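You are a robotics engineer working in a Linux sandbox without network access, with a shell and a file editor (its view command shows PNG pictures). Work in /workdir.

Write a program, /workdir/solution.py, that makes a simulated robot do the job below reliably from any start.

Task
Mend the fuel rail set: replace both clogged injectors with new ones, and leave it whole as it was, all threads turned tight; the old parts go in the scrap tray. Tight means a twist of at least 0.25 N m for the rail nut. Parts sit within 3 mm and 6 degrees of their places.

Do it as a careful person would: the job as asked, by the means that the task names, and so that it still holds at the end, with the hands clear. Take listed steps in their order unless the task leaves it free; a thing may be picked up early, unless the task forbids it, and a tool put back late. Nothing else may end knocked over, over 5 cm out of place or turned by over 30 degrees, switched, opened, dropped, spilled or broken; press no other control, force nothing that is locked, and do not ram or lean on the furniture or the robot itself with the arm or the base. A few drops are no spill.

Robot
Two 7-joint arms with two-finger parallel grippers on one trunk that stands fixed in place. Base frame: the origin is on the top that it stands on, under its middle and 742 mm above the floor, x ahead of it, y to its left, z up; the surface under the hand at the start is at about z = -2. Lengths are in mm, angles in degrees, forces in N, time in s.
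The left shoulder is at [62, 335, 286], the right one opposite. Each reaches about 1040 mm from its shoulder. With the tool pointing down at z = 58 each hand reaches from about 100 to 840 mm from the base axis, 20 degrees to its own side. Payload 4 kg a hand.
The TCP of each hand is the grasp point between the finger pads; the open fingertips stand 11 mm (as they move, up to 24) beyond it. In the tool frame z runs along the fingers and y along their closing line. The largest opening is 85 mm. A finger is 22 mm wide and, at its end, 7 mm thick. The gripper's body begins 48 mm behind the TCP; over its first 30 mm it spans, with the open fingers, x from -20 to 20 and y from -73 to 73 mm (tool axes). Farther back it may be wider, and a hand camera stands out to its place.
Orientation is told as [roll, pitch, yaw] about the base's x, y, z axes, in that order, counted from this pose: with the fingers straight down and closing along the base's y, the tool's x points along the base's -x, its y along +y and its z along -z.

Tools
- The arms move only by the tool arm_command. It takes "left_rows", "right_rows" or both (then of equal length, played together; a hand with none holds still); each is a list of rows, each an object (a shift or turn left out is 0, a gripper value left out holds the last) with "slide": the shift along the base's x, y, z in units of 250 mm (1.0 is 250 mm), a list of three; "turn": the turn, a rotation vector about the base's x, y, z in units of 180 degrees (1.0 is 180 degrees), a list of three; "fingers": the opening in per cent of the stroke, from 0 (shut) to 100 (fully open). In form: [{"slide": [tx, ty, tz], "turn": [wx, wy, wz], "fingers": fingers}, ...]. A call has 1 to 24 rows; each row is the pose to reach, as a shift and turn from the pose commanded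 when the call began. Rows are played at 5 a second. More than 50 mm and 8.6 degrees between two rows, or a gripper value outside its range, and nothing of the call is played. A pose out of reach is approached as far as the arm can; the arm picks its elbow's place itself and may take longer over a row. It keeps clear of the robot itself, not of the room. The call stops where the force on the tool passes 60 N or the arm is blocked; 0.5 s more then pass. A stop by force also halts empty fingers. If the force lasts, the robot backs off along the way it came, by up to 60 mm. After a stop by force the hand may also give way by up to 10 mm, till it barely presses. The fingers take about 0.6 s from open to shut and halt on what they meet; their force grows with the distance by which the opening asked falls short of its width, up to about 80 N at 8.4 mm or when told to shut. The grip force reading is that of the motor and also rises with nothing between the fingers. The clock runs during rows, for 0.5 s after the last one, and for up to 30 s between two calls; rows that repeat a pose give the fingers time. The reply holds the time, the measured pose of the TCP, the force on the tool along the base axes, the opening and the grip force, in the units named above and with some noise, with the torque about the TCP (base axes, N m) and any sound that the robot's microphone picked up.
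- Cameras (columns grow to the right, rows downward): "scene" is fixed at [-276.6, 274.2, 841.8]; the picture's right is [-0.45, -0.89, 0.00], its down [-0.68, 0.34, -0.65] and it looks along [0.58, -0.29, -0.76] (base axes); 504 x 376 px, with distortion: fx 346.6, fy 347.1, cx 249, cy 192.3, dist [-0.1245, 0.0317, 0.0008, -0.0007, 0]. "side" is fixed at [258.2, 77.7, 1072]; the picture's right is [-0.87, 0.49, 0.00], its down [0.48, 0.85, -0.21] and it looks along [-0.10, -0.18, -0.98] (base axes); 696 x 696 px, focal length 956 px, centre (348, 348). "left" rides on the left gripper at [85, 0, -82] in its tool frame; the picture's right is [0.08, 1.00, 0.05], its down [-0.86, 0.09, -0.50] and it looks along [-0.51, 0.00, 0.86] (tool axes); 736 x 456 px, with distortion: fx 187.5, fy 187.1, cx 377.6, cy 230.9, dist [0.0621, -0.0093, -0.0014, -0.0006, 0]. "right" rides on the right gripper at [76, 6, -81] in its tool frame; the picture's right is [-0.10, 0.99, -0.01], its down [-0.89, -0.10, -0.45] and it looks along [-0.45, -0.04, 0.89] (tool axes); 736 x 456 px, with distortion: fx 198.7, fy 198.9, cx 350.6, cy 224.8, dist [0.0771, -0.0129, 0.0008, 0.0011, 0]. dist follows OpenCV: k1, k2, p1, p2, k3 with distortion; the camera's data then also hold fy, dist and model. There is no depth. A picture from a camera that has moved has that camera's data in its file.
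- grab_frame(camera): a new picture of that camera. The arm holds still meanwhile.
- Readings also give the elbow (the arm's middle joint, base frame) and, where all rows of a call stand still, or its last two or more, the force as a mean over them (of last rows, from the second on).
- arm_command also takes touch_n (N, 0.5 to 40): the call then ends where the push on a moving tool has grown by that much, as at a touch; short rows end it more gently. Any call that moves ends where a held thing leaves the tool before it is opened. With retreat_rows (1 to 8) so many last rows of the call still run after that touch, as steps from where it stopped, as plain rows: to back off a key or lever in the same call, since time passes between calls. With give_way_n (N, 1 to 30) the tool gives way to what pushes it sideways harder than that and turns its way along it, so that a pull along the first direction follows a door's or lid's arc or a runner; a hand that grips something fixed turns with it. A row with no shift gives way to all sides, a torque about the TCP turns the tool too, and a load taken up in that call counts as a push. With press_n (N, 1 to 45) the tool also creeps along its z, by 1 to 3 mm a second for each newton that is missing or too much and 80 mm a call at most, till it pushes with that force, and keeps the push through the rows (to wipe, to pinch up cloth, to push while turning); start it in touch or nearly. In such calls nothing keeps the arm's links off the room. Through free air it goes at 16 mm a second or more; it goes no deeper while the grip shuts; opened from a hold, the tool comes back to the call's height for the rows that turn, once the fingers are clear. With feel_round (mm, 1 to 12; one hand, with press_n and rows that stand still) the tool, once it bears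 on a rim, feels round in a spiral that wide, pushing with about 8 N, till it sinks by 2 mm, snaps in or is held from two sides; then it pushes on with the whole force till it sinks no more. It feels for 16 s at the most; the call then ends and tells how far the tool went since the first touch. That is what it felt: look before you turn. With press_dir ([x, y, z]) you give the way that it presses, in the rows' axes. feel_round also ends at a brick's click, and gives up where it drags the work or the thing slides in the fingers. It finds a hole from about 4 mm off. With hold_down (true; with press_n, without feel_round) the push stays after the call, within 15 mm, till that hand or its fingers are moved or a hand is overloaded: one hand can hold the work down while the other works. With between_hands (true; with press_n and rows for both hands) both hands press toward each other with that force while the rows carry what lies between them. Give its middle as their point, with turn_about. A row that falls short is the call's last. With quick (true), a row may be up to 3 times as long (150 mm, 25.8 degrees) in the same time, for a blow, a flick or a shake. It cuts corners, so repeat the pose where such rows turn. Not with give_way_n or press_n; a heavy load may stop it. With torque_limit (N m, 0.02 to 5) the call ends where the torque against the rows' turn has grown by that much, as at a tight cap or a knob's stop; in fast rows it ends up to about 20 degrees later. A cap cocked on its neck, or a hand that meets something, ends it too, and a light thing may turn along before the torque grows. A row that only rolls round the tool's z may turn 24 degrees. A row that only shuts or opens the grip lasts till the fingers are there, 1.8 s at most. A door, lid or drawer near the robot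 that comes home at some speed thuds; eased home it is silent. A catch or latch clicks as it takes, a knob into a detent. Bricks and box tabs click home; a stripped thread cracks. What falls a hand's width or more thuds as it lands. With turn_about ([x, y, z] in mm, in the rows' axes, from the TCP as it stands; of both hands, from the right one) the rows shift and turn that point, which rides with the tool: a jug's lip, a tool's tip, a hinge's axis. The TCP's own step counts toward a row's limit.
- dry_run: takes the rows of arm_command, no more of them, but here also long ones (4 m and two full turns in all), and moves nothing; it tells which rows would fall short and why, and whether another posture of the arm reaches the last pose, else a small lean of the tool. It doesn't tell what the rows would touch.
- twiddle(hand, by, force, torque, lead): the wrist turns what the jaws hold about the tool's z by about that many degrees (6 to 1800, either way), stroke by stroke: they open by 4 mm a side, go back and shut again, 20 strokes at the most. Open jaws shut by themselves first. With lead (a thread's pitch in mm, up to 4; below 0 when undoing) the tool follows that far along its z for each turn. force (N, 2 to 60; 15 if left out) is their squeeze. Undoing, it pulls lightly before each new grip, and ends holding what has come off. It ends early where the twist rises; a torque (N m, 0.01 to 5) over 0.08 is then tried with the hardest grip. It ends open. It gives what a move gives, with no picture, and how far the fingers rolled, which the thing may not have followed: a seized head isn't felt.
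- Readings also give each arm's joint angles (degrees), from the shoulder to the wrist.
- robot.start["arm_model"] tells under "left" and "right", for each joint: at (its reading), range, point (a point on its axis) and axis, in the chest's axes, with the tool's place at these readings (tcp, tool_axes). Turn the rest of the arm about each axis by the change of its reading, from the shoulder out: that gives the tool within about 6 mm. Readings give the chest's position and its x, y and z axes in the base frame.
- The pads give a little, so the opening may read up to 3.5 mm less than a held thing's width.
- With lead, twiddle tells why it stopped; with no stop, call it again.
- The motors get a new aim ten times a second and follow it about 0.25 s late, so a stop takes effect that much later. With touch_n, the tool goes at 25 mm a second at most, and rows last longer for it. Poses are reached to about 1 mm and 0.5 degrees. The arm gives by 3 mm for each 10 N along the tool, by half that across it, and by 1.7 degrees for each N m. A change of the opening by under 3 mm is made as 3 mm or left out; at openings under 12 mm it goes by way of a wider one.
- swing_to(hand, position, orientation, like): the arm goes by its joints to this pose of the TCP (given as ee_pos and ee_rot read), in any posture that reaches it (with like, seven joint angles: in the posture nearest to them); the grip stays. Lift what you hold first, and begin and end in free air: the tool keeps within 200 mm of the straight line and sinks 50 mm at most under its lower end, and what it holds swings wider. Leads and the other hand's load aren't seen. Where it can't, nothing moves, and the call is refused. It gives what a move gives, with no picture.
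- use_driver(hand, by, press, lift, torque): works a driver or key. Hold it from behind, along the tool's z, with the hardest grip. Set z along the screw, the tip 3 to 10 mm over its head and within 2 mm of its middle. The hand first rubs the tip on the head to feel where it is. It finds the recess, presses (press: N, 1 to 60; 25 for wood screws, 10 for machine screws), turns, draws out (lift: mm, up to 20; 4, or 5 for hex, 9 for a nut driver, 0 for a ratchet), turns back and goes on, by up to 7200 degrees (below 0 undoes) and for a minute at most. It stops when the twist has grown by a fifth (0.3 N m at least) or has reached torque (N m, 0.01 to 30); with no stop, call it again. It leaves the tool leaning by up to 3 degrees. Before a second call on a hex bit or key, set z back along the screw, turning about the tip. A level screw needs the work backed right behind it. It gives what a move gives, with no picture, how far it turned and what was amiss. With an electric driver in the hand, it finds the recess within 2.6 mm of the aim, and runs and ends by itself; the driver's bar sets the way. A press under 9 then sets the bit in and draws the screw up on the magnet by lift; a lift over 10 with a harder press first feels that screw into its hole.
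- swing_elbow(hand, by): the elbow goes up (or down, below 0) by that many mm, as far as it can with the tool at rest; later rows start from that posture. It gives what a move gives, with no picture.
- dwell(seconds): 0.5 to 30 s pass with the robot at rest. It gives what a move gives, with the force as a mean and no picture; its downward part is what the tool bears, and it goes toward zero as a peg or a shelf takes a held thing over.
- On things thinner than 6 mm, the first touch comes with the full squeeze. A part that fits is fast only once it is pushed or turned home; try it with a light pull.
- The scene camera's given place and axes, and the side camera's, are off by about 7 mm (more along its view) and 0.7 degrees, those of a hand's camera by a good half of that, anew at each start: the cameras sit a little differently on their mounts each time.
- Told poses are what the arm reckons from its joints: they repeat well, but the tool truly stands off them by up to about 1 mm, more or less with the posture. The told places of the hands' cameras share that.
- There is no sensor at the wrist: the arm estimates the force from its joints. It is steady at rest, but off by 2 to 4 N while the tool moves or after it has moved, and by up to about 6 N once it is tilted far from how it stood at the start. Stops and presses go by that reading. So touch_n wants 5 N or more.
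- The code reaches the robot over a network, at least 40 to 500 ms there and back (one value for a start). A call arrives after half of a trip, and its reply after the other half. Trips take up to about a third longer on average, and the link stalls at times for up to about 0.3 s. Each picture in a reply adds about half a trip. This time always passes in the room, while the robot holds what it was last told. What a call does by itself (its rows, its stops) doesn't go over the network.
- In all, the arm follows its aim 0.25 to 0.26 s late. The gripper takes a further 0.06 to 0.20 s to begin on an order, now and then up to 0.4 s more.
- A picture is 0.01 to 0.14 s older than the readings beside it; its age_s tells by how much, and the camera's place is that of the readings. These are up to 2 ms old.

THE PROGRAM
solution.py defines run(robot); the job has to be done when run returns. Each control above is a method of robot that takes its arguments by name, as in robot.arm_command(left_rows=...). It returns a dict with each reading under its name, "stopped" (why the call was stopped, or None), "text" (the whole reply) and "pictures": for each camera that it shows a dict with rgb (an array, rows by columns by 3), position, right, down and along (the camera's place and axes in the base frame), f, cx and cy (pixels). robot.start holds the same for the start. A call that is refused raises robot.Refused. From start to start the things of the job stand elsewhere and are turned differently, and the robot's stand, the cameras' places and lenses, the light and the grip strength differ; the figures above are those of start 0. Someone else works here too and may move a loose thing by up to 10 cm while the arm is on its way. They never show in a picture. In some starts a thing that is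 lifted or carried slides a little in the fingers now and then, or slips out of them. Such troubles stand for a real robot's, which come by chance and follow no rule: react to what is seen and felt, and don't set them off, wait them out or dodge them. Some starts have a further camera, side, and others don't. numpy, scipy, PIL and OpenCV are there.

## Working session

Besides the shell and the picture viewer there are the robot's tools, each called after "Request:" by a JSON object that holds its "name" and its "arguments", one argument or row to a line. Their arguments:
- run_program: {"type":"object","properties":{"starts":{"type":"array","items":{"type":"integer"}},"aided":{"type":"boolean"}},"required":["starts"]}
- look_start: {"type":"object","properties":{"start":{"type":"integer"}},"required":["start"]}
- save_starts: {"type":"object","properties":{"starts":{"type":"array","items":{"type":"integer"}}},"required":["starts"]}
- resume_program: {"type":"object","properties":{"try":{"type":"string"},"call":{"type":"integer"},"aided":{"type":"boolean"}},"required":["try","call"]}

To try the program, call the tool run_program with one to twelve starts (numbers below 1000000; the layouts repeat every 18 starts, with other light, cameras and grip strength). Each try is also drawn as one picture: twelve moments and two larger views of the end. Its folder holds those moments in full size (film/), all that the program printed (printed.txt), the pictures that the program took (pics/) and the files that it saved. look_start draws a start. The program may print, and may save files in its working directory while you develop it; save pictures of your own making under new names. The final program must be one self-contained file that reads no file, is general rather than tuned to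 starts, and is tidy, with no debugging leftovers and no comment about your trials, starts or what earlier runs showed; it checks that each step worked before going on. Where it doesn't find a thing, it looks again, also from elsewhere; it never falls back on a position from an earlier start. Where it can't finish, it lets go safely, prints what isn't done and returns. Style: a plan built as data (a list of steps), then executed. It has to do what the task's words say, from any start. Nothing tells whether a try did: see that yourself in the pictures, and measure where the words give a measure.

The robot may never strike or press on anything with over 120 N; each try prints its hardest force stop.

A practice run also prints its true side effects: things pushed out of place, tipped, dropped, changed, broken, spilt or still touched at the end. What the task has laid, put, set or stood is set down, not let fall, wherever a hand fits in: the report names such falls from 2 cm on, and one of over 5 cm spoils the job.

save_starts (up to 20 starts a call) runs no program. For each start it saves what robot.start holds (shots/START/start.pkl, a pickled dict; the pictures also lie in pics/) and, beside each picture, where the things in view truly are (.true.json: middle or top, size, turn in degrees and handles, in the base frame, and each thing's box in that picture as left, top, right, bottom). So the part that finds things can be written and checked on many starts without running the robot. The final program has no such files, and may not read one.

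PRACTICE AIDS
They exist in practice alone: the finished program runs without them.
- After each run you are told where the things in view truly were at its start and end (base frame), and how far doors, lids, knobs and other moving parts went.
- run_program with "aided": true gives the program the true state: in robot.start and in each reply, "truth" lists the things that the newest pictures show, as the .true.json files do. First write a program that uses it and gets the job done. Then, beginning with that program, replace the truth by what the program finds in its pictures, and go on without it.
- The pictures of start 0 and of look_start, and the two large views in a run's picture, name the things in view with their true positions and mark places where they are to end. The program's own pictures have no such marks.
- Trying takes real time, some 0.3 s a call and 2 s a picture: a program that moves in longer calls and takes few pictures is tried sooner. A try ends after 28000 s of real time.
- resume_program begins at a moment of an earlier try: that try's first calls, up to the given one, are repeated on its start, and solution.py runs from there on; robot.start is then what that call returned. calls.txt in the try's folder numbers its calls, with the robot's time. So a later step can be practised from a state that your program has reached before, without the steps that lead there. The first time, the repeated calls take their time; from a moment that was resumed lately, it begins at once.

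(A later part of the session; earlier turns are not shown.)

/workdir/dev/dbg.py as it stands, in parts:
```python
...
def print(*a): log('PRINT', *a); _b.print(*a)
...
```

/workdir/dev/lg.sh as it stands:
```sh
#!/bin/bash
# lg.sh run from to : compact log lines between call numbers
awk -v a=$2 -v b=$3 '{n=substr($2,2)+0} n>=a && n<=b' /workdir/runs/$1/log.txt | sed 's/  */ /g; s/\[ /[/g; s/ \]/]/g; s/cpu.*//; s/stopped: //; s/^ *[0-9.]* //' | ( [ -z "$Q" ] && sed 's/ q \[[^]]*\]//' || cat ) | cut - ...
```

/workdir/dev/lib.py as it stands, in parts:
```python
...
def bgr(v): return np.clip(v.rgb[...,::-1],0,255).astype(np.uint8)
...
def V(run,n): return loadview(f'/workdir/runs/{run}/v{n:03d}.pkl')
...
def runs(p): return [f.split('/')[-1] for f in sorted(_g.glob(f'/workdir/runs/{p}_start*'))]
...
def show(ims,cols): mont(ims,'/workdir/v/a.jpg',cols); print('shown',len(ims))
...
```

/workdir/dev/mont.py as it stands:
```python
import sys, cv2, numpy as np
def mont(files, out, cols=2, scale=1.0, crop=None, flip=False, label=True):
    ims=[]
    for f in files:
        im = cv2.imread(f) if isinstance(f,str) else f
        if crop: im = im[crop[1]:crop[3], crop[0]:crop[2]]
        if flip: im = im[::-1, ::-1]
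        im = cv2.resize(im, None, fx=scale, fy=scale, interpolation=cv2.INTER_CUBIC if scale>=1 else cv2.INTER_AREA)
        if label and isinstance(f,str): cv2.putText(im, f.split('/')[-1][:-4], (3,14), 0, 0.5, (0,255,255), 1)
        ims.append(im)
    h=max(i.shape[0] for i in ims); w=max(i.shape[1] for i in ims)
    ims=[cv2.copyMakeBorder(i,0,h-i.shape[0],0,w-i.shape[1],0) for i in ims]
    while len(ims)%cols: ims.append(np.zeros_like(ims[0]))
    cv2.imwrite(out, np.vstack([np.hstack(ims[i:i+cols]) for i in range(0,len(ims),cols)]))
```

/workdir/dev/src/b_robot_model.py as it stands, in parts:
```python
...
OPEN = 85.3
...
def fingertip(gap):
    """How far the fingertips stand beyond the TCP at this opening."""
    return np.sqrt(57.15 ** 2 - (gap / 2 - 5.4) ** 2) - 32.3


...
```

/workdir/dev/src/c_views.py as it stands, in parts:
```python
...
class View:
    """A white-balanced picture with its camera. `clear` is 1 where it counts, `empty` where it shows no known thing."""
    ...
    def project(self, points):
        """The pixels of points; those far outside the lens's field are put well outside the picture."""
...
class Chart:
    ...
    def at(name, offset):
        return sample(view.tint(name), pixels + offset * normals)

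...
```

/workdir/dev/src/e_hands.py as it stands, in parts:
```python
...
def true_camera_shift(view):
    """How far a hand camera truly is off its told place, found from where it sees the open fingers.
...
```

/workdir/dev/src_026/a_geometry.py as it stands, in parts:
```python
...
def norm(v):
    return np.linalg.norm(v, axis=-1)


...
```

View /workdir/runs/028_start86/film.png

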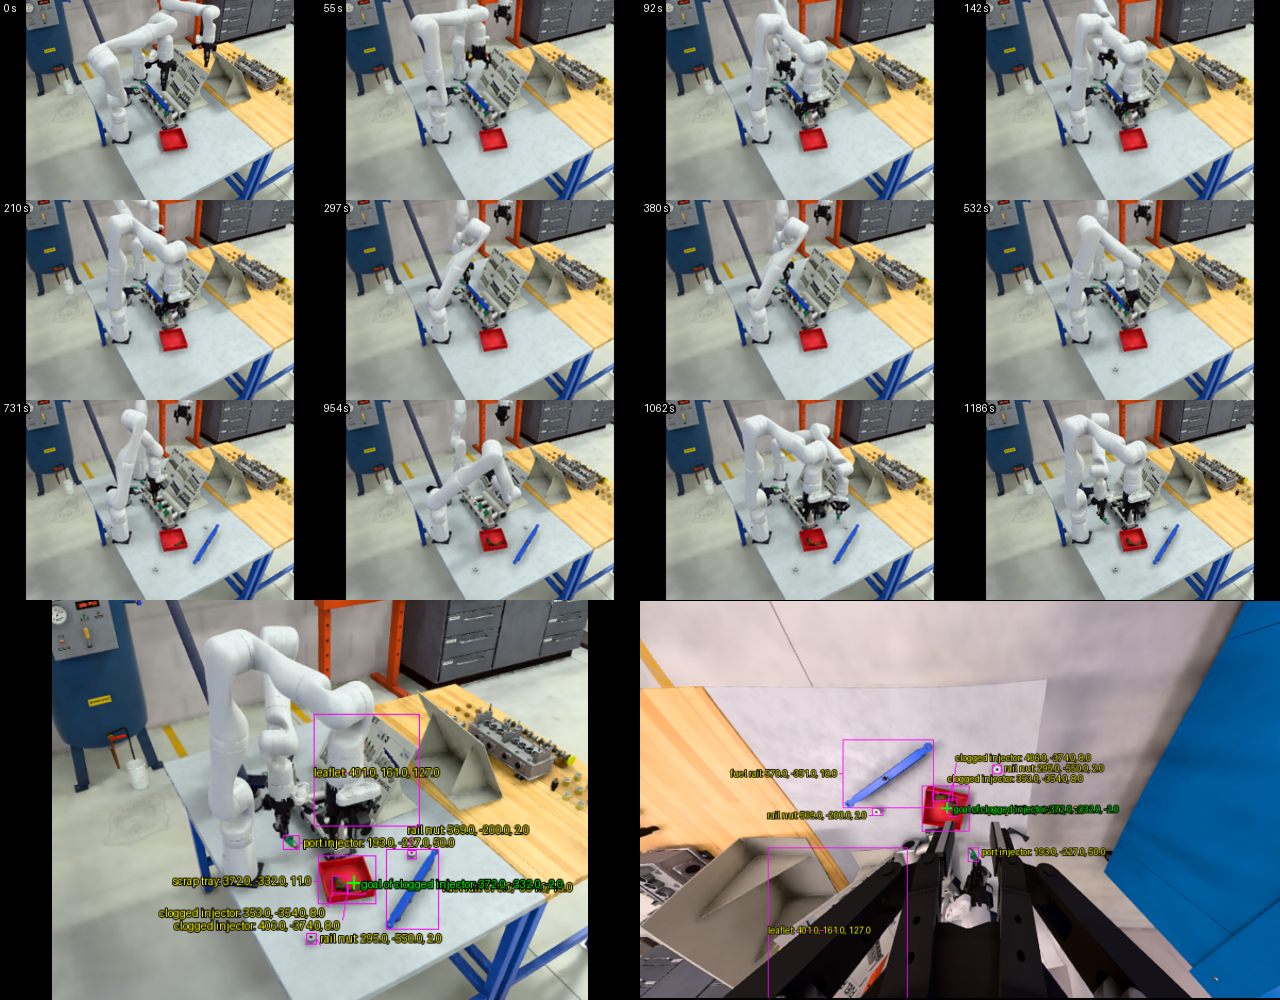

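```bash
cd /workdir/dev; W=190 ./lg.sh 028_start86 376 546 | grep -v "view [0-9]" | grep -v "follow<travel" | cut -c1-185
```

```text
#376 SEE injector find match 0.77 [357.3 -355.4 24.5] yaw -127.5 tilt 81.3 
#376 STEP fit the first new injector
#384 SEE injector find match 0.82 [96.4 232.5 6.7] yaw 108.7 tilt 98.0 
#387 R set_gap<travel<travel [369.5 -539.8 379.7] [0.1 0.4 119.8] g 30.4 F [0 -2 1] T -0.03
#391 SEE injector fit match 0.70 [96.1 232.5 6.5] yaw 110.8 tilt 98.4 
#391 SEE injector fit match 0.72 [94.2 236. 9.8] yaw 58.0 tilt 99.9 
#392 R follow<move<settle [112.5 215.6 45.] [0. -4.5 119.7] g 30.4 F [-1 -1 2] T -0.02
#393 R follow<move<settle [111. 216.4 46.1] [-0.1 -4.5 119.7] g 30.4 F [-1 -2 0] T -0.07
#394 R shift<feel<close_on [109.7 218. 26.4] [0. -4.5 119.7] g 30.4 F [-1 -2 2] T -0.04
#395 R set_gap<close_on<pick_up [109.7 218.1 26.7] [0. -4.5 119.7] g 19.1 F [-1 -2 2] T -0.03
#396 R shift<lift<pick_up [109.6 217.5 56.8] [0. -4.5 119.7] g 19.1 F [2 -1 -2] T -0.1
#397 R follow<move<travel [113.5 212.8 131.4] [-0.1 -4.5 119.7] g 19.1 F [-1 0 -1] T -0.06
#401 L set_gap<travel<travel [369.5 540.3 379.8] [-0.1 0.3 -119.9] g 37.0 F [-2 -2 0] T 0.15
#406 SEE injector fit match 0.53 [269.7 11.2 325.1] yaw -74.3 tilt 6.8 
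#406 SEE injector fit match 0.58 [267.7 10.1 331.9] yaw -57.2 tilt 9.3 
#406 SEE injector fit match 0.45 [269.5 9.3 317.9] yaw -90.4 tilt 19.4 
#406 SEE injector fit match 0.51 [269.7 12.2 325.] yaw -85.3 tilt 6.9 
#406 SEE injector fit match 0.37 [268.6 2. 324.] yaw -66.9 tilt 14.9 
#406 SEE injector fit match 0.58 [267.7 10.1 332.] yaw -57.2 tilt 9.3 
#406 SEE injector fit match 0.48 [269.1 6.9 320.7] yaw -43.9 tilt 17.6 
#407 L follow<move<settle [262.9 19.2 399.7] [-8.9 -3.3 33.5] g 37.0 F [2 1 0] T 0.11
#408 L shift<feel<close_on [265.2 17.5 379.7] [-8.9 -3.3 33.4] g 37.0 F [2 1 1] T 0.08
#409 L set_gap<close_on<hand_over [265.3 17.4 383.] [-9.1 -3.4 33.4] g 0.0 F [3 2 8] T -0.05
#409 PRINT Trouble in the step 'fit the first new injector': the fingers did not shut on the injector.
#410 L set_gap<draw_back<carry_out [265.4 18.7 382.2] [-9. -3.3 33.5] g 7.3 F [3 4 6] T 0.14
#411 L shift<draw_back<carry_out [261.8 21.2 410.1] [-9.1 -3.1 33.4] g 6.9 F [2 -2 0] T 0.03
#412 R shift<draw_back<carry_out [284.2 -14.1 334.] [-9.6 -87.8 118.4] g 19.1 F [2 -2 -1] T 0.32
#412 STEP fit the first new injector
#413 L follow<move<travel [256.1 25.3 454.1] [-9.1 -3. 33.4] g 6.9 F [0 -3 1] T -0.01
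#419 R shift<feel<park [578.5 -112.3 27.1] [-0.1 0.1 154.] g 19.1 F [1 -2 3] T 0.05 stopped in row 20 (right hand): the force on the tool changed by as much as was asked; the commanded 
#420 R shift<feel<park [579.1 -112. 26.9] [-0.1 0.1 154.] g 19.1 F [1 -2 2] T 0.05 stopped in row 5 (right hand): the force on the tool changed by as much as was asked; the commanded po
#421 R set_gap<let_go<park [578. -112. 27.] [-0.1 0.1 154.] g 31.4 F [2 -2 2] T 0.04
#422 R follow<move<let_go [578.2 -112.7 62.2] [-0.1 0.1 154.] g 31.4 F [0 -1 -1] T -0.03
#423 R set_gap<travel<travel [578.3 -112.7 62.4] [-0.1 0.1 154.] g 85.1 F [0 -1 -1] T -0.03
#429 SEE injector find match 0.82 [552.2 -105.3 6.] yaw 75.1 tilt 91.5 
#430 R follow<move<travel [583.4 -99.3 78.8] [21.9 -12.1 117.9] g 85.1 F [0 -2 1] T -0.14
#431 R set_gap<travel<travel [582.4 -99.1 79.9] [21.8 -12. 117.9] g 30.7 F [1 -3 2] T -0.14
#434 SEE injector fit match 0.82 [552.2 -105.1 5.9] yaw 73.3 tilt 91.3 
#434 SEE injector fit match 0.85 [551.8 -104.9 5.] yaw 71.3 tilt 90.8 
#435 R follow<move<settle [572.3 -108.8 42.3] [-0.1 1.3 154.9] g 30.7 F [0 -2 2] T 0.04
#436 R shift<feel<close_on [573. -108.4 22.2] [-0.1 1.3 154.9] g 30.7 F [1 -2 2] T -0.02
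#437 R set_gap<close_on<pick_up [572.9 -108.4 22.2] [-0.1 1.3 154.8] g 19.1 F [1 -2 2] T -0.02
#438 R shift<lift<pick_up [573.1 -108.7 52.8] [-0.1 1.3 154.9] g 19.1 F [0 -3 0] T -0.09
#441 L set_gap<travel<travel [370.1 539.7 379.4] [-0.1 -0.3 -120.3] g 37.0 F [2 0 -1] T 0.23
#446 SEE injector fit match 0.47 [277.3 9.7 325.3] yaw -44.0 tilt 13.3 
#446 SEE injector fit match 0.44 [278.5 6. 323.4] yaw -60.0 tilt 13.0 
#446 SEE injector fit match 0.59 [274.6 7.3 325.2] yaw -41.7 tilt 7.4 
#446 SEE injector fit match 0.46 [277.4 9.8 325.3] yaw -43.5 tilt 13.4 
#446 SEE injector fit match 0.44 [278.5 6. 323.3] yaw -59.9 tilt 13.1 
#446 SEE injector fit match 0.47 [277.3 9.8 325.3] yaw -44.0 tilt 13.3 
#446 SEE injector fit match 0.51 [276.4 7.7 317.8] yaw -40.6 tilt 12.3 
#447 L follow<move<settle [279.9 19.8 393.1] [-4.2 6.1 48.1] g 37.0 F [1 -1 0] T -0.02
#448 L shift<feel<close_on [279.1 17.9 373.1] [-4.1 6.1 48.1] g 37.0 F [1 -2 3] T 0.06
#449 L set_gap<close_on<hand_over [280.5 16.8 376.] [-4.5 6. 48.2] g 0.0 F [2 -1 8] T 0.09
#449 PRINT Trouble in the step 'fit the first new injector': the fingers did not shut on the injector.
#450 L set_gap<draw_back<carry_out [279.6 17.3 376.1] [-4.6 6.2 47.7] g 6.3 F [1 0 8] T 0.24
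#451 L shift<draw_back<carry_out [279.5 21.1 402.8] [-4.3 6.3 47.7] g 6.3 F [-2 -1 2] T 0.12
#452 R shift<draw_back<carry_out [290. -11.4 332.7] [51.8 -74.5 69.5] g 19.1 F [0 -3 -5] T -0.03
#452 STEP fit the first new injector
#453 L follow<move<travel [280.4 27.2 447.5] [-4.3 6.3 47.7] g 6.3 F [0 -1 -1] T 0.04
#459 R shift<feel<park [535.8 -153.3 21.9] [-0.2 -0.2 110.9] g 19.1 F [-2 -2 2] T -0.02 stopped in row 18 (right hand): the force on the tool changed by as much as was asked; the comman
#460 R shift<feel<park [535.9 -153.3 21.8] [-0.4 -0.2 110.9] g 19.1 F [-1 -2 2] T 0.02 stopped in row 4 (right hand): the force on the tool changed by as much as was asked; the commande
#461 R set_gap<let_go<park [535.4 -153.7 21.9] [0. 0. 110.8] g 30.7 F [0 0 1] T -0.03
#462 R follow<move<let_go [534.5 -152.9 56.9] [0. 0. 110.8] g 30.7 F [0 -2 -1] T 0.04
#463 R follow<move<travel [534.7 -153.3 72.3] [0. 0. 110.8] g 30.7 F [1 -1 0] T 0.02
#464 R set_gap<travel<travel [534.8 -153.3 72.1] [0. 0. 110.8] g 85.1 F [1 -1 0] T 0.03
#470 SEE injector find match 0.86 [522.9 -135.9 6.1] yaw 28.8 tilt 90.9 
#471 R set_gap<travel<travel [552.5 -125.1 69.6] [13.1 -21.7 147.5] g 30.7 F [-1 -3 0] T -0.22
#474 SEE injector fit match 0.84 [522.9 -135.9 6.] yaw 30.6 tilt 91.1 
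#474 SEE injector fit match 0.79 [523.4 -137.2 7.1] yaw 35.8 tilt 91.9 
#475 R follow<move<settle [537.5 -159. 43.1] [-0.1 -11.9 111.2] g 30.7 F [1 -2 2] T 0.0
#476 R shift<feel<close_on [535.4 -155.4 23.2] [-0.1 -12. 111.1] g 30.7 F [0 0 3] T 0.04
#477 R set_gap<close_on<pick_up [535.3 -155.5 23.2] [-0.1 -11.9 111.1] g 20.5 F [0 0 3] T 0.03
#478 R shift<lift<pick_up [535.2 -155.3 53.6] [-0.1 -11.9 111.1] g 20.5 F [-1 -2 -3] T -0.1
#481 L set_gap<travel<travel [369.8 539.5 379.7] [0.1 0. -119.9] g 37.3 F [0 -3 0] T 0.21
#486 SEE injector fit match 0.35 [273.9 11.1 327.4] yaw -43.3 tilt 14.7 
#486 SEE injector fit match 0.27 [276. 7.4 323.9] yaw -53.9 tilt 15.3 
#486 SEE injector fit match 0.53 [272.9 8.4 321.4] yaw -38.8 tilt 11.5 
#486 SEE injector fit match 0.35 [275.2 10.5 322.] yaw -38.5 tilt 16.6 
#486 SEE injector fit match 0.33 [276.1 5.9 322.9] yaw -56.5 tilt 14.1 
#486 SEE injector fit match 0.23 [275.6 9.8 328.1] yaw -44.5 tilt 21.4 
#486 SEE injector fit match 0.50 [273.2 8.5 321.] yaw -38.6 tilt 11.7 
#487 L follow<move<settle [276.4 25.8 388.4] [-7.5 8.8 50.] g 37.3 F [-1 -2 1] T 0.2
#488 L shift<feel<close_on [275.9 21.7 368.8] [-7.5 8.8 50.] g 37.3 F [-1 -1 1] T 0.12
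#489 L set_gap<close_on<hand_over [276.7 21.5 369.5] [-7.7 8.8 50.] g 13.9 F [1 -2 2] T 0.04
#490 SEE injector fit_in_hand [272.1 5.3 322.4] yaw -35.6 tilt 16.8 grip [6.4 0. 82.9] chg [6.6 0. 0.] [-0.2 6.1 -3.3] 
#491 R set_gap<let_go<hand_over [290.7 -11.7 303.] [92.2 -81.4 30.9] g 32.3 F [0 0 4] T 0.28
#492 R follow<move<let_go [308.8 -41.5 302.9] [92.1 -81.4 31.] g 32.3 F [-1 0 5] T 0.32
#494 SEE injector fit_in_hand [271.3 8.7 321.] yaw -32.0 tilt 5.0 grip [-2.2 5.2 81.9] chg [-2. 5.2 -0.9] [-4.5 -4.9 -7.4] 
#494 SEE injector fit_in_hand [269.6 6.7 321.2] yaw -33.1 tilt 10.0 grip [3.5 5.2 82.8] chg [5.8 -0. 0.8] [-0. 5.4 0.5] 
#495 R follow<move<travel [317. -54. 303.] [92. -81.4 31.1] g 32.3 F [0 0 3] T 0.27
#500 SEE injector fit_in_hand [180.5 7.7 104.8] yaw -56.0 tilt 5.9 grip [3.9 5.2 81.7] chg [6.2 -0. -0.2] [-0. 5.9 0.6] 
#501 L follow<move<settle [190.8 15.5 143.1] [-4.6 4. 27.6] g 13.9 F [-2 -3 2] T 0.05
#502 L follow<move<settle [190.6 14.6 141.9] [-5.1 4.2 27.6] g 13.9 F [-1 -2 2] T 0.13
#503 L shift<feel<lower_home [191.4 13.9 136.] [-5.1 4.2 27.5] g 13.5 F [-2 -2 2] T 0.16 stopped in row 8 (left hand): the force on the tool changed by as much as was asked; the command
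#504 L shift<feel<lower_home [191.7 13.9 135.8] [-5.1 4.2 27.5] g 13.5 F [-2 -2 2] T 0.18 stopped in row 5 (left hand): the force on the tool changed by as much as was asked; the comman
#505 L shift<lower_home<snap_in [190.9 14.4 142.6] [-5.1 4.2 27.6] g 13.5 F [-1 -2 1] T -0.07
#506 SEE injector fit_in_hand [181.5 7.7 95.3] yaw -65.9 tilt 4.5 grip [3. 5.2 81.] chg [5.2 0. -0.9] [-0.4 5.8 10.7] 
#507 L follow<move<settle [189.1 14.2 141.1] [-4.1 5. 37.5] g 13.5 F [0 0 2] T 0.14
#508 L shift<feel<lower_home [188.9 14.3 135.3] [-4.1 5.1 37.5] g 13.5 F [-1 -1 2] T 0.06 stopped in row 7 (left hand): the force on the tool changed by as much as was asked; the comman
#509 L shift<feel<lower_home [188.8 14.5 135.2] [-4. 5. 37.5] g 13.5 F [0 -1 2] T 0.14 stopped in row 4 (left hand): the force on the tool changed by as much as was asked; the commanded
#510 L shift<lower_home<snap_in [188.8 14.8 141.3] [-4.1 5. 37.5] g 13.5 F [0 -2 0] T 0.0
#511 SEE injector fit_in_hand [182.6 8.8 88.] yaw -56.6 tilt 2.9 grip [-5.7 5.2 85.7] chg [-3.5 0. 3.8] [-1.3 -2.2 11.8] 
#512 L follow<move<settle [195. 18.4 145.7] [-3.7 13.1 38.1] g 13.5 F [-1 -3 1] T -0.11
#513 L follow<move<settle [195. 19.9 144.6] [-3.7 13. 38.5] g 13.5 F [0 -2 1] T 0.13
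#514 L shift<feel<lower_home [195.4 20.2 133.5] [-3.7 13. 38.5] g 13.5 F [1 -1 0] T 0.0 stopped in row 10 (left hand): the force on the tool changed by as much as was asked; the command
#515 L shift<feel<lower_home [195.2 20.2 133.5] [-3.7 13. 38.5] g 13.5 F [1 -1 0] T 0.01 stopped in row 4 (left hand): the force on the tool changed by as much as was asked; the command
#516 L shift<lower_home<snap_in [195. 20.3 146.] [-3.7 13. 38.6] g 13.5 F [-1 -1 -1] T 0.13
#517 SEE injector fit_in_hand [183.6 10.3 92.9] yaw -55.4 tilt 3.4 grip [-7.9 5.2 86.7] chg [-5.6 0. 4.8] [-1.5 -4.3 11.6] 
#518 L follow<move<settle [191.6 19.2 146.6] [-3.9 15.2 38.1] g 13.5 F [0 -2 -1] T -0.08
#519 L shift<feel<lower_home [192.2 19. 133.1] [-3.9 15.2 38.1] g 13.5 F [0 -2 2] T 0.01 stopped in row 11 (left hand): the force on the tool changed by as much as was asked; the comman
#520 L shift<feel<lower_home [191.9 18.9 132.9] [-4. 15.2 38.1] g 13.5 F [0 -2 2] T -0.04 stopped in row 4 (left hand): the force on the tool changed by as much as was asked; the comman
#521 L shift<press<snap_in [192. 19.1 132.8] [-3.9 15.3 38.1] g 13.5 F [0 -1 8] T -0.07
#522 L shift<press<snap_in [192.8 19.5 132.5] [-3.8 15.3 38.1] g 13.5 F [0 2 13] T 0.0
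#523 L shift<press<snap_in [191.3 19.7 127.1] [-3.9 15.2 38.] g 13.5 F [0 -2 2] T 0.09
#524 L shift<press<snap_in [191.3 19.2 124.7] [-4. 15.4 38.1] g 13.5 F [-1 -2 1] T 0.07
#525 L shift<press<snap_in [191.4 19. 122.9] [-3.9 15.3 38.1] g 13.5 F [-3 -2 1] T 0.21
#526 L shift<press<snap_in [190.9 18.9 120.9] [-4. 15.4 38.1] g 13.5 F [-3 -3 2] T 0.11
#527 L shift<press<snap_in [192.1 20. 119.4] [-4. 15.4 38.1] g 13.5 F [-3 -3 5] T 0.07
#528 L shift<press<snap_in [192.5 20.2 119.2] [-3.9 15.4 38.1] g 13.5 F [-2 -1 12] T 0.14
#529 L shift<press<snap_in [192.7 20.3 119.2] [-4. 15.3 38.1] g 13.5 F [0 0 15] T 0.15
#530 L shift<press<snap_in [191.6 19.2 112.7] [-3.9 15.2 38.1] g 13.5 F [-3 -3 3] T 0.13
#531 L shift<press<snap_in [191.3 19.1 111.7] [-4. 15.4 38.1] g 13.5 F [-2 -4 3] T 0.11
#532 L shift<press<snap_in [191.8 19.2 109.6] [-4. 15.5 38.1] g 13.5 F [-2 -5 4] T 0.13
#533 L shift<press<snap_in [192.1 19.4 108.5] [-3.9 15.4 38.1] g 13.5 F [-1 -3 5] T 0.15
#534 L shift<press<snap_in [193.1 19.9 107.9] [-3.9 15.4 38.1] g 13.5 F [1 -1 10] T -0.04
#535 L shift<press<snap_in [193.8 20.6 107.4] [-4. 15.4 38.2] g 13.5 F [2 1 16] T 0.02
#536 L shift<press<snap_in [192.5 19.4 102.] [-3.7 15.6 37.9] g 13.5 F [1 -2 5] T 0.11
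#537 L shift<press<snap_in [192.4 19. 101.1] [-3.7 15.9 37.7] g 13.5 F [2 -1 9] T -0.15
#538 L shift<press<snap_in [192.5 18.9 100.] [-3.8 16. 37.7] g 13.5 F [2 -2 13] T -0.08
#539 L shift<press<snap_in [192.6 19.2 100.4] [-4. 15.8 37.7] g 13.5 F [3 -4 2] T -0.16
#539 PRINT Trouble in the step 'fit the first new injector': the injector does not snap into its seat.
#540 L shift<draw_back<carry_out [191.6 19.6 130.7] [-4. 15.3 37.9] g 13.5 F [-1 -4 0] T 0.0
#540 STEP fit the first new injector
#541 L follow<move<travel [201.1 32.5 188.2] [-3.9 15.3 37.9] g 13.5 F [-1 -2 -1] T 0.06
#544 L shift<feel<park [522.7 -128.6 64.6] [-0.3 0.6 83.6] g 13.5 F [-1 -1 8] T 0.11
#544 PRINT Trouble in the step 'fit the first new injector': the injector did not come down on the table.
#545 L shift<draw_back<carry_out [521.8 -127.8 88.9] [-0.1 0.1 83.6] g 13.5 F [0 -2 -1] T 0.07
#545 STEP fit the first new injector
#546 L follow<move<travel [521.2 -127.9 117.9] [-0.1 0. 83.6] g 13.5 F [0 -1 -1] T -0.02
```

```bash
cd /workdir/dev; cat > t30.py <<'E'
from lib import *
import sys
ims=[]
for r in runs('026')+runs('028'):
    out=[]
    for n in (1,2):
        v=V(r,n); s=true_camera_shift(View(v.pic,v.mount)); out.append((v.hand,s.round(1),v.mount.at.round(0)))
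    print(r,*out)
for r in ('028_start86','028_start87'):
    for n in (1,2):
        v=V(r,n); w=View(v.pic,v.mount); s=true_camera_shift(w)
        h,t=OPEN/2,fingertip(OPEN)
        pts=np.vstack([np.linspace(np.multiply(a,(1,sd,1)),np.multiply(b,(1,sd,1)),10) for sd in (-1,1) for a,b in (((-11,h,t-30),(-11,h,t-4)),((-6.5,h,t),(7.5,h,t)))])
        im=cv2.resize(bgr(v),None,fx=3,fy=3,interpolation=cv2.INTER_CUBIC)
        for p in w.project(pts-s): cv2.circle(im,tuple(((p+.5)*3).astype(int)),1,(0,0,255),-1)
        for p in w.project(pts): cv2.circle(im,tuple(((p+.5)*3).astype(int)),1,(0,255,255),-1)
        c=(w.project(pts).mean(0)*3).astype(int)
        ims.append(im[c[1]-170:c[1]+170,c[0]-350:c[0]+350].copy())
show(ims,2)
E
python3 t30.py
```

```text
026_start72 ('left', array([ 0.9,  2.4, -2.2]), array([ 83.,   4., -82.])) ('right', array([-0.4, -3.1,  7.8]), array([ 83.,   5., -83.]))
026_start73 ('left', array([-4.1,  2.4,  8. ]), array([ 82.,  -1., -84.])) ('right', array([ 1.1, -1. ,  3.8]), array([ 81.,  -3., -79.]))
026_start74 ('left', array([-0.9,  0.9,  3.5]), array([ 78.,  -7., -85.])) ('right', array([ 2.5,  2.4, -3.8]), array([ 79.,  -2., -84.]))
026_start75 ('left', array([-1.3,  1.3,  1.4]), array([ 81.,  -3., -85.])) ('right', array([ 2.9, -0.4, -5.1]), array([ 81.,  -3., -80.]))
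026_start76 ('left', array([1.1, 0.2, 1.4]), array([ 74.,  -6., -80.])) ('right', array([-0.6, -0.4, -2.2]), array([ 83.,  -5., -80.]))
026_start77 ('left', array([-1.8, -0.9, -0.3]), array([ 80.,   3., -83.])) ('right', array([  5.9,   4.5, -10. ]), array([ 78.,   1., -82.]))
026_start78 ('left', array([-2.5,  2.3,  2.2]), array([ 81.,  -5., -82.])) ('right', array([-1. , -4.8, -0.6]), array([ 81.,  -4., -82.]))
026_start79 ('left', array([-1.8,  5.6,  5.2]), array([ 77.,  -2., -83.])) ('right', array([-0.8, -3.8,  5.9]), array([ 77.,  -3., -81.]))
026_start80 ('left', array([ 0.5, -2.2, -1.4]), array([ 87.,   0., -86.])) ('right', array([ 1.2, -0.3,  0.1]), array([ 78.,   6., -79.]))
026_start81 ('left', array([ 0.9, -4. ,  2.8]), array([ 76.,  -6., -80.])) ('right', array([-5.4, -2.2,  3.2]), array([ 83.,  -1., -78.]))
028_start82 ('left', array([ 0.8,  3.8, -2.6]), array([ 79.,   2., -82.])) ('right', array([-5.6, -1.1,  4.8]), array([ 84.,   4., -80.]))
028_start83 ('left', array([2.5, 0.7, 0.4]), array([ 87.,   4., -85.])) ('right', array([-3.5,  4. ,  4.9]), array([ 82.,   4., -82.]))
028_start84 ('left', array([ 0.9,  2.3, -0.2]), array([ 77.,  -2., -80.])) ('right', array([-5.2,  0.3,  2.8]), array([ 84.,  -1., -81.]))
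028_start85 ('left', array([-0.4,  2. ,  4.5]), array([ 78.,  -1., -79.])) ('right', array([0.9, 7.3, 6.4]), array([ 78.,  -2., -81.]))
028_start86 ('left', array([12.7,  3.5, -8.5]), array([ 84.,   4., -84.])) ('right', array([-3.6,  0.9,  3.9]), array([ 82.,   1., -84.]))
028_start87 ('left', array([-2.7,  0.2, -3.8]), array([ 82.,   5., -81.])) ('right', array([-0.5, -4.1,  0.6]), array([ 85.,  -3., -82.]))
028_start88 ('left', array([-2.8,  2.1, 10.2]), array([ 79.,  -4., -82.])) ('right', array([ 1.7, -0.1,  2. ]), array([ 83.,   3., -79.]))
028_start89 ('left', array([ 2.4, -0.6, -4.6]), array([ 85.,   0., -86.])) ('right', array([-8. , -3.2,  4.4]), array([ 80.,   6., -80.]))
028_start90 ('left', array([-1.1,  1.9,  2.8]), array([ 83.,   3., -85.])) ('right', array([ 2.2, -7. , -0. ]), array([ 76.,  -1., -79.]))
028_start91 ('left', array([0.8, 2.6, 3.9]), array([ 84.,  -3., -82.])) ('right', array([-2.1,  0.5,  6.4]), array([ 78.,  -2., -80.]))
028_start92 ('left', array([-7.2,  1.4,  6.6]), array([ 83.,  -3., -85.])) ('right', array([-0.4, -5. , -1.1]), array([ 81.,   0., -82.]))
028_start99 ('left', array([ 1.2, -2.5,  1. ]), array([ 80.,   2., -82.])) ('right', array([1.5, 0.7, 2.2]), array([ 84.,  -0., -79.]))
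shown 4
```

View /workdir/v/a.jpg

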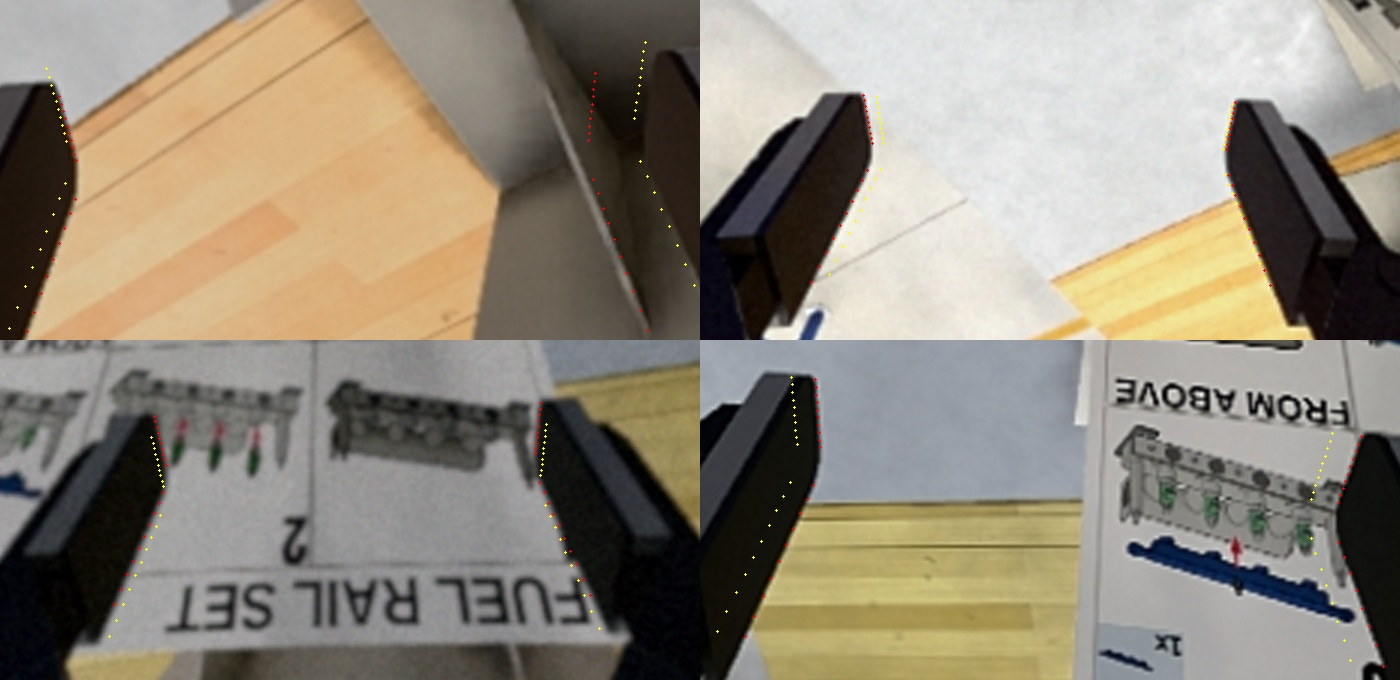

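```bash
cd /workdir/dev; cat > t31.py <<'E'
from lib import *
for r in runs('025')[:4]+runs('026')+runs('028'):
    vs=[V(r,n) for n in range(1,9)]; out=[]
    for h in ('left','right'):
        w=[v for v in vs if v.hand==h]
        S=np.array([true_camera_shift(View(v.pic,v.mount)) for v in w])
        m=true_camera_shift(View({**w[0].pic,'rgb':np.mean([v.pic['rgb'] for v in w],0)},w[0].mount))
        out.append('%s mean-med %s worst %s gaps %.1f'%(h[0],(m-np.median(S,0)).round(1),norm(S-m).round(1),np.ptp([v.gap for v in w])))
    print(r,*out)
E
python3 t31.py; sed -n 1,75p src/c_views.py
```

```text
025_start54 l mean-med [-0. -0.  0.] worst [0.  0.  0.  0.2] gaps 0.0 r mean-med [0. 0. 0.] worst [0.1 0.  0.  0.5] gaps 0.0
025_start57 l mean-med [0. 0. 0.] worst [0.1 0.  0.  0.8] gaps 0.0 r mean-med [-0. -0.  0.] worst [0.  0.  0.  0.3] gaps 0.0
025_start58 l mean-med [ 0. -0.  0.] worst [0.  0.1 0.  0.1] gaps 0.0 r mean-med [-0. -0. -0.] worst [0.  0.2 0.  0.5] gaps 0.0
025_start59 l mean-med [-0.  0.  0.] worst [0.  0.1 0.1 0.1] gaps 0.0 r mean-med [ 0. -0. -0.] worst [0.  0.1 0.  0. ] gaps 0.0
026_start72 l mean-med [ 0. -0.  0.] worst [0.2 0.1 0.1 0.2] gaps 0.0 r mean-med [-0.1 -0.   0. ] worst [0.1 0.1 0.1 0.7] gaps 0.0
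026_start73 l mean-med [ 0. -0.  0.] worst [0.  0.1 0.1 0.3] gaps 0.0 r mean-med [ 0.  0. -0.] worst [0.  0.1 0.  0.1] gaps 0.0
026_start74 l mean-med [ 0.  0. -0.] worst [0.1 0.1 0.  0.3] gaps 0.0 r mean-med [-0. -0. -0.] worst [0.  0.1 0.  0.1] gaps 0.0
026_start75 l mean-med [0.  0.  0.1] worst [0.3 0.1 0.1 1.2] gaps 0.0 r mean-med [0. 0. 0.] worst [0.1 0.  0.  0.2] gaps 0.0
026_start76 l mean-med [0. 0. 0.] worst [0.1 0.  0.  0.1] gaps 0.0 r mean-med [-0.2 -0.  -0. ] worst [0.4 0.1 0.  0.4] gaps 0.0
026_start77 l mean-med [ 0. -0.  0.] worst [0.  0.1 0.  0.1] gaps 0.0 r mean-med [-0. -0. -0.] worst [0.1 0.  0.  0.1] gaps 0.0
026_start78 l mean-med [ 0. -0.  0.] worst [0.  0.  0.1 0.4] gaps 0.0 r mean-med [-0. -0. -0.] worst [0.1 0.  0.1 0.7] gaps 0.0
026_start79 l mean-med [-0.  -0.   0.1] worst [0.  0.1 0.  0.1] gaps 0.0 r mean-med [ 0. -0. -0.] worst [0.1 0.2 0.1 0.1] gaps 0.0
026_start80 l mean-med [ 0.  0. -0.] worst [0.3 0.2 0.2 0.2] gaps 0.0 r mean-med [-0.  0.  0.] worst [0.1 0.  0.1 0.2] gaps 0.0
026_start81 l mean-med [-0.  0. -0.] worst [0.  0.1 0.  0. ] gaps 0.0 r mean-med [ 0.  -0.   0.1] worst [0.1 0.1 0.1 0.1] gaps 0.0
028_start82 l mean-med [ 0. -0.  0.] worst [0.  0.1 0.1 0.1] gaps 0.0 r mean-med [-0.1 -0.   0. ] worst [0.1 0.  0.  0.4] gaps 0.0
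028_start83 l mean-med [ 0. -0. -0.] worst [0.1 0.1 0.  0.5] gaps 0.0 r mean-med [0.1 0.  0. ] worst [0.1 0.  0.1 0.4] gaps 0.0
028_start84 l mean-med [0. 0. 0.] worst [0.1 0.  0.1 0.1] gaps 0.0 r mean-med [-0.1 -0.  -0. ] worst [0.1 0.  0.  0.7] gaps 0.0
028_start85 l mean-med [ 0. -0.  0.] worst [0.  0.1 0.1 0.5] gaps 0.0 r mean-med [0.1 0.  0. ] worst [0.2 0.  0.  0.3] gaps 0.0
028_start86 l mean-med [-0.1 -0.1  0.2] worst [15.4  0.1  0.1  0.6] gaps 0.0 r mean-med [ 0. -0.  0.] worst [0.  0.  0.  0.5] gaps 0.0
028_start87 l mean-med [0.1 0.  0.2] worst [0.2 0.3 0.4 0.2] gaps 0.0 r mean-med [0. 0. 0.] worst [0.  0.1 0.  0. ] gaps 0.0
028_start88 l mean-med [-0.  0.  0.] worst [0.1 0.  0.  0. ] gaps 0.0 r mean-med [ 0.  0. -0.] worst [0.  0.  0.  0.3] gaps 0.0
028_start89 l mean-med [-0.   0.   0.1] worst [0.3 0.  0.2 0. ] gaps 0.0 r mean-med [0. 0. 0.] worst [0.  0.1 0.  0.1] gaps 0.0
028_start90 l mean-med [0. 0. 0.] worst [0.  0.1 0.  0.5] gaps 0.0 r mean-med [-0. -0. -0.] worst [0.  0.  0.  0.4] gaps 0.0
028_start91 l mean-med [ 0. -0.  0.] worst [0.  0.  0.  0.4] gaps 0.0 r mean-med [-0. -0. -0.] worst [0.1 0.1 0.1 0.7] gaps 0.0
028_start92 l mean-med [0. 0. 0.] worst [0.1 0.1 0.2 0.3] gaps 0.0 r mean-med [0. 0. 0.] worst [0.2 0.1 0.  0.4] gaps 0.0
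028_start99 l mean-med [-0.  0. -0.] worst [0.  0.1 0.1 0.2] gaps 0.0 r mean-med [-0. -0.  0.] worst [0.1 0.2 0.1 0.6] gaps 0.0
# ---------------------------------------------------------------- pictures

# A tint is the least of some linear mixes of r, g and b; a pixel has it where it passes a share of its brightness.
TINTS = {"green": ([(-0.75, 1, -0.25)], 0.5), "blue": ([(-0.7, -0.3, 1)], 0.5), "red": ([(1, -0.8, -0.2)], 0.9),
         "brown": ([(0, 1.3, -1.3), (1, -1, 0), (-0.7, 2, 0)], 0.2),
         "dark": ([(-1 / 3, -1 / 3, -1 / 3)], 0.0), "light": ([(1 / 3, 1 / 3, 1 / 3)], 0.0)}


def sample(image, pixels):
    """The image's values at these pixels, zero outside it."""
    return map_coordinates(image, [pixels[..., 1], pixels[..., 0]], order=1, output=np.float32)


def paint(canvas, pixels, value=1):
    """Fills the convex hull of the pixels."""
    if len(pixels) > 2:
        cv2.fillConvexPoly(canvas, cv2.convexHull(np.round(pixels * 8).astype(np.int32)), value, shift=3)
    return canvas


def camera_of(picture):
    return Pose(np.array(picture["position"], float),
                Rotation.from_matrix(np.column_stack([picture[k] for k in ("right", "down", "along")])).as_matrix())


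class View:
    """A white-balanced picture with its camera. `clear` is 1 where it counts, `empty` where it shows no known thing."""

    def __init__(self, picture, camera):
        self.camera = camera
        self.focal = np.array([picture["f"], picture.get("fy", picture["f"])])
        self.centre = np.array([picture["cx"], picture["cy"]])
        self.dist = np.array(picture.get("dist", np.zeros(5)), float)
        rgb = np.asarray(picture["rgb"], np.float32)
        some = rgb[::4, ::4].reshape(-1, 3) + 1
        some = some[some.mean(1) > np.percentile(some.mean(1), 30)]
        some = some / some.mean(1, keepdims=True)
        greyish = some[np.ptp(some, axis=1) <= np.percentile(np.ptp(some, axis=1), 60)]
        self.rgb = rgb / np.median(greyish, axis=0)
        self.clear = self.empty = np.ones(rgb.shape[:2], np.uint8)
        self.tints, self.masks = {}, {}

    def project(self, points):
        """The pixels of points; those far outside the lens's field are put well outside the picture."""
        c = self.camera.local(points)
        depth = np.maximum(c[..., 2], np.hypot(c[..., 0], c[..., 1]) / 12 + 1e-9)
        x, y = c[..., 0] / depth, c[..., 1] / depth
        k1, k2, p1, p2, k3 = self.dist
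        r = x * x + y * y
        s = np.minimum(r, 5.0)
        gain = 1 + s * (k1 + s * (k2 + s * k3))
        bent = [x * gain + 2 * p1 * x * y + p2 * (r + 2 * x * x), y * gain + p1 * (r + 2 * y * y) + 2 * p2 * x * y]
        return np.stack(bent, -1) * self.focal + self.centre

    def rays(self, pixels):
        flat = ((np.asarray(pixels, float) - self.centre) / self.focal).reshape(-1, 1, 2)
        flat = cv2.undistortPoints(flat, np.eye(3), self.dist)[:, 0]
        rays = unit(np.column_stack([flat, np.ones(len(flat))])) @ self.camera.axes.T
        return rays.reshape(np.shape(pixels)[:-1] + (3,))

    def hit(self, pixels, height):
        """Where the pixels' rays meet a level plane."""
        rays = self.rays(pixels)
        return self.camera.at + rays * ((height - self.camera.at[2]) / np.minimum(rays[..., 2:], -1e-3))

    def shows(self, points):
        return sample(self.clear, self.project(np.atleast_2d(points))) > 0.99

    def without(self, parts):
        """The same view, with what these parts cover left out."""
        covered = np.zeros_like(self.clear)
        for part in parts:
            points = wireframe([part], 40) if np.ptp(part, axis=0).max() > 150 else part
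            paint(covered, self.project(points[unit(self.camera.local(points))[:, 2] > 0.2]))
        view = copy.copy(self)
```

```bash
cd /workdir/dev; grep -n "PRINT\|STEP" ../runs/028_start99/log.txt | cut -c1-150 | head -50; W=190 Q=1 ./lg.sh 028_start99 0 9999 | grep "lift<pull_inj\|close_on<pull" | cut -c1-230
```

```text
3:   0.0 #0 STEP find the set, the tray and the new injectors
26:  67.5 #28 STEP take off the first rail nut
103: 265.2 #104 STEP take off the second rail nut
173: 425.3 #173 STEP take off the rail
195: 467.5 #195 STEP scrap the first clogged injector
209: 493.5 #209 PRINT Trouble in the step 'scrap the first clogged injector': the injector does not come up.
212: 496.6 #211 STEP scrap the first clogged injector
224: 513.4 #222 PRINT Trouble in the step 'scrap the first clogged injector': the injector does not come up.
227: 516.2 #224 STEP scrap the first clogged injector
239: 533.0 #235 PRINT Trouble in the step 'scrap the first clogged injector': the injector does not come up.
242: 535.8 #237 STEP scrap the first clogged injector
254: 552.3 #248 PRINT Trouble in the step 'scrap the first clogged injector': the injector does not come up.
257: 555.8 #250 STEP scrap the first clogged injector
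271: 575.2 #263 PRINT Trouble in the step 'scrap the first clogged injector': the injector does not come up.
274: 578.2 #265 STEP scrap the first clogged injector
286: 595.0 #276 PRINT Trouble in the step 'scrap the first clogged injector': the injector does not come up.
289: 598.1 #278 STEP scrap the first clogged injector
315: 652.3 #306 STEP scrap the second clogged injector
338: 697.6 #330 STEP fit the first new injector
407: 816.8 #394 STEP fit the second new injector
476: 923.3 #456 STEP put the rail back
514: 985.8 #493 STEP screw the first rail nut on tight
536:1017.4 #514 PRINT Trouble in the step 'screw the first rail nut on tight': the nut slipped out of the left hand.
539:1020.8 #516 STEP screw the first rail nut on tight
641:1233.6 #637 PRINT Trouble in the step 'screw the first rail nut on tight': the nut is nowhere to be seen.
644:1237.2 #639 STEP screw the first rail nut on tight
733:1425.4 #744 PRINT Trouble in the step 'screw the first rail nut on tight': the nut is nowhere to be seen.
736:1429.0 #746 STEP screw the first rail nut on tight
837:1644.1 #866 PRINT Trouble in the step 'screw the first rail nut on tight': the nut is nowhere to be seen.
840:1647.6 #868 STEP screw the first rail nut on tight
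929:1836.0 #973 PRINT Trouble in the step 'screw the first rail nut on tight': the nut is nowhere to be seen.
932:1839.6 #975 STEP screw the first rail nut on tight
1022:2049.3 #1082 PRINT Trouble in the step 'screw the first rail nut on tight': the nut is nowhere to be seen.
1025:2052.9 #1084 STEP screw the first rail nut on tight
1108:2241.4 #1185 PRINT Trouble in the step 'screw the first rail nut on tight': the nut is nowhere to be seen.
1111:2245.0 #1187 STEP screw the first rail nut on tight
1212:2472.3 #1310 PRINT Trouble in the step 'screw the first rail nut on tight': the nut is nowhere to be seen.
1215:2476.0 #1312 STEP bring the hands clear
1217:2479.8 #1314 PRINT Not done: screw the first rail nut on tight; screw the second rail nut on tight.
#206 R set_gap<close_on<pull_injector [243.7 213.3 111.6] [-0.1 0.2 -124.4] g 12.3 F [1 -1 2] T 0.13 q [55 50 -32 74 27 63 -34]
#208 R shift<lift<pull_injector [243.9 213.4 111.6] [-0.2 -0.5 -124.6] g 12.3 F [7 16 -30] T 0.06 q [55 50 -32 73 26 64 -34]
#209 R shift<lift<pull_injector [243.8 213.3 111.7] [-0.2 -0.1 -124.6] g 12.3 F [1 -1 2] T 0.04 q [55 50 -31 74 26 64 -34]
#219 R set_gap<close_on<pull_injector [243.8 213.6 112.3] [0. 0. -109.5] g 12.3 F [1 -2 0] T -0.07 q [54 51 -35 73 29 65 -21]
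#221 R shift<lift<pull_injector [243.9 213.6 112.4] [-0.3 -0.7 -109.5] g 12.3 F [7 16 -32] T 0.06 q [53 52 -36 72 30 66 -21]
#222 R shift<lift<pull_injector [243.8 213.5 112.4] [-0.2 -0.2 -109.5] g 12.3 F [2 0 0] T 0.01 q [54 51 -36 73 30 65 -21]
#232 R set_gap<close_on<pull_injector [243.8 212.2 111.7] [-0.2 -0.1 -94.5] g 12.3 F [0 -1 1] T 0.02 q [52 52 -38 73 32 65 -7]
#234 R shift<lift<pull_injector [244. 212.3 111.7] [-0.6 -0.7 -94.5] g 12.3 F [6 17 -32] T 0.04 q [52 53 -40 72 33 67 -8]
#235 R shift<lift<pull_injector [243.9 212.2 111.7] [-0.4 -0.2 -94.5] g 12.3 F [0 -1 0] T 0.02 q [52 52 -39 73 33 66 -8]
#245 R set_gap<close_on<pull_injector [244.1 213.3 111.6] [-0.4 -0.2 -79.4] g 12.3 F [0 -1 2] T 0.08 q [51 54 -43 73 36 68 6]
#247 R shift<lift<pull_injector [244.3 213.3 111.6] [-0.9 -0.6 -79.6] g 12.3 F [6 16 -31] T -0.01 q [51 54 -43 72 35 68 6]
#248 R shift<lift<pull_injector [244.2 213.2 111.6] [-0.8 -0.4 -79.7] g 12.3 F [0 -1 1] T -0.07 q [51 54 -42 72 35 68 6]
#260 R set_gap<close_on<pull_injector [244.6 212.5 111.5] [-0.6 -0.1 -65.2] g 12.3 F [2 0 1] T -0.07 q [61 48 -20 73 16 62 33]
#262 R shift<lift<pull_injector [244.8 212.6 111.8] [-1.1 -0.4 -65.1] g 12.3 F [8 16 -29] T 0.02 q [61 48 -20 72 16 63 33]
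#263 R shift<lift<pull_injector [244.7 212.6 111.8] [-1. -0.3 -65.] g 12.3 F [2 0 1] T 0.02 q [61 48 -20 73 16 63 33]
#273 R set_gap<close_on<pull_injector [244.7 213.2 112.5] [-0.9 0.2 -50.3] g 12.3 F [2 1 0] T 0.06 q [59 48 -22 73 18 63 46]
#275 R shift<lift<pull_injector [244.8 213.3 112.5] [-1.5 0. -50.3] g 12.3 F [8 18 -30] T 0.08 q [59 49 -22 72 18 64 47]
#276 R shift<lift<pull_injector [244.8 213.2 112.5] [-1.2 0.1 -50.3] g 12.3 F [4 3 0] T 0.09 q [59 49 -22 72 18 63 47]
#290 L set_gap<close_on<pull_injector [243.6 213.1 111.9] [1. 0.6 84.6] g 12.3 F [-1 3 0] T -0.16 q [0 14 -36 141 14 29 48]
#292 L shift<lift<pull_injector [244.1 212.8 142.4] [0.9 0.8 84.7] g 12.3 F [-1 0 -2] T -0.02 q [-6 7 -39 138 6 37 57] heard: pop
#313 L set_gap<close_on<pull_injector [231.6 78.6 112.1] [0.2 -0.2 85.] g 12.3 F [-2 0 2] T 0.02 q [38 20 -22 128 14 34 25]
#315 L shift<lift<pull_injector [232.4 78.2 142.5] [-0.1 -0.2 85.1] g 12.3 F [0 0 -1] T -0.02 q [36 16 -24 125 10 40 28] heard: pop
```

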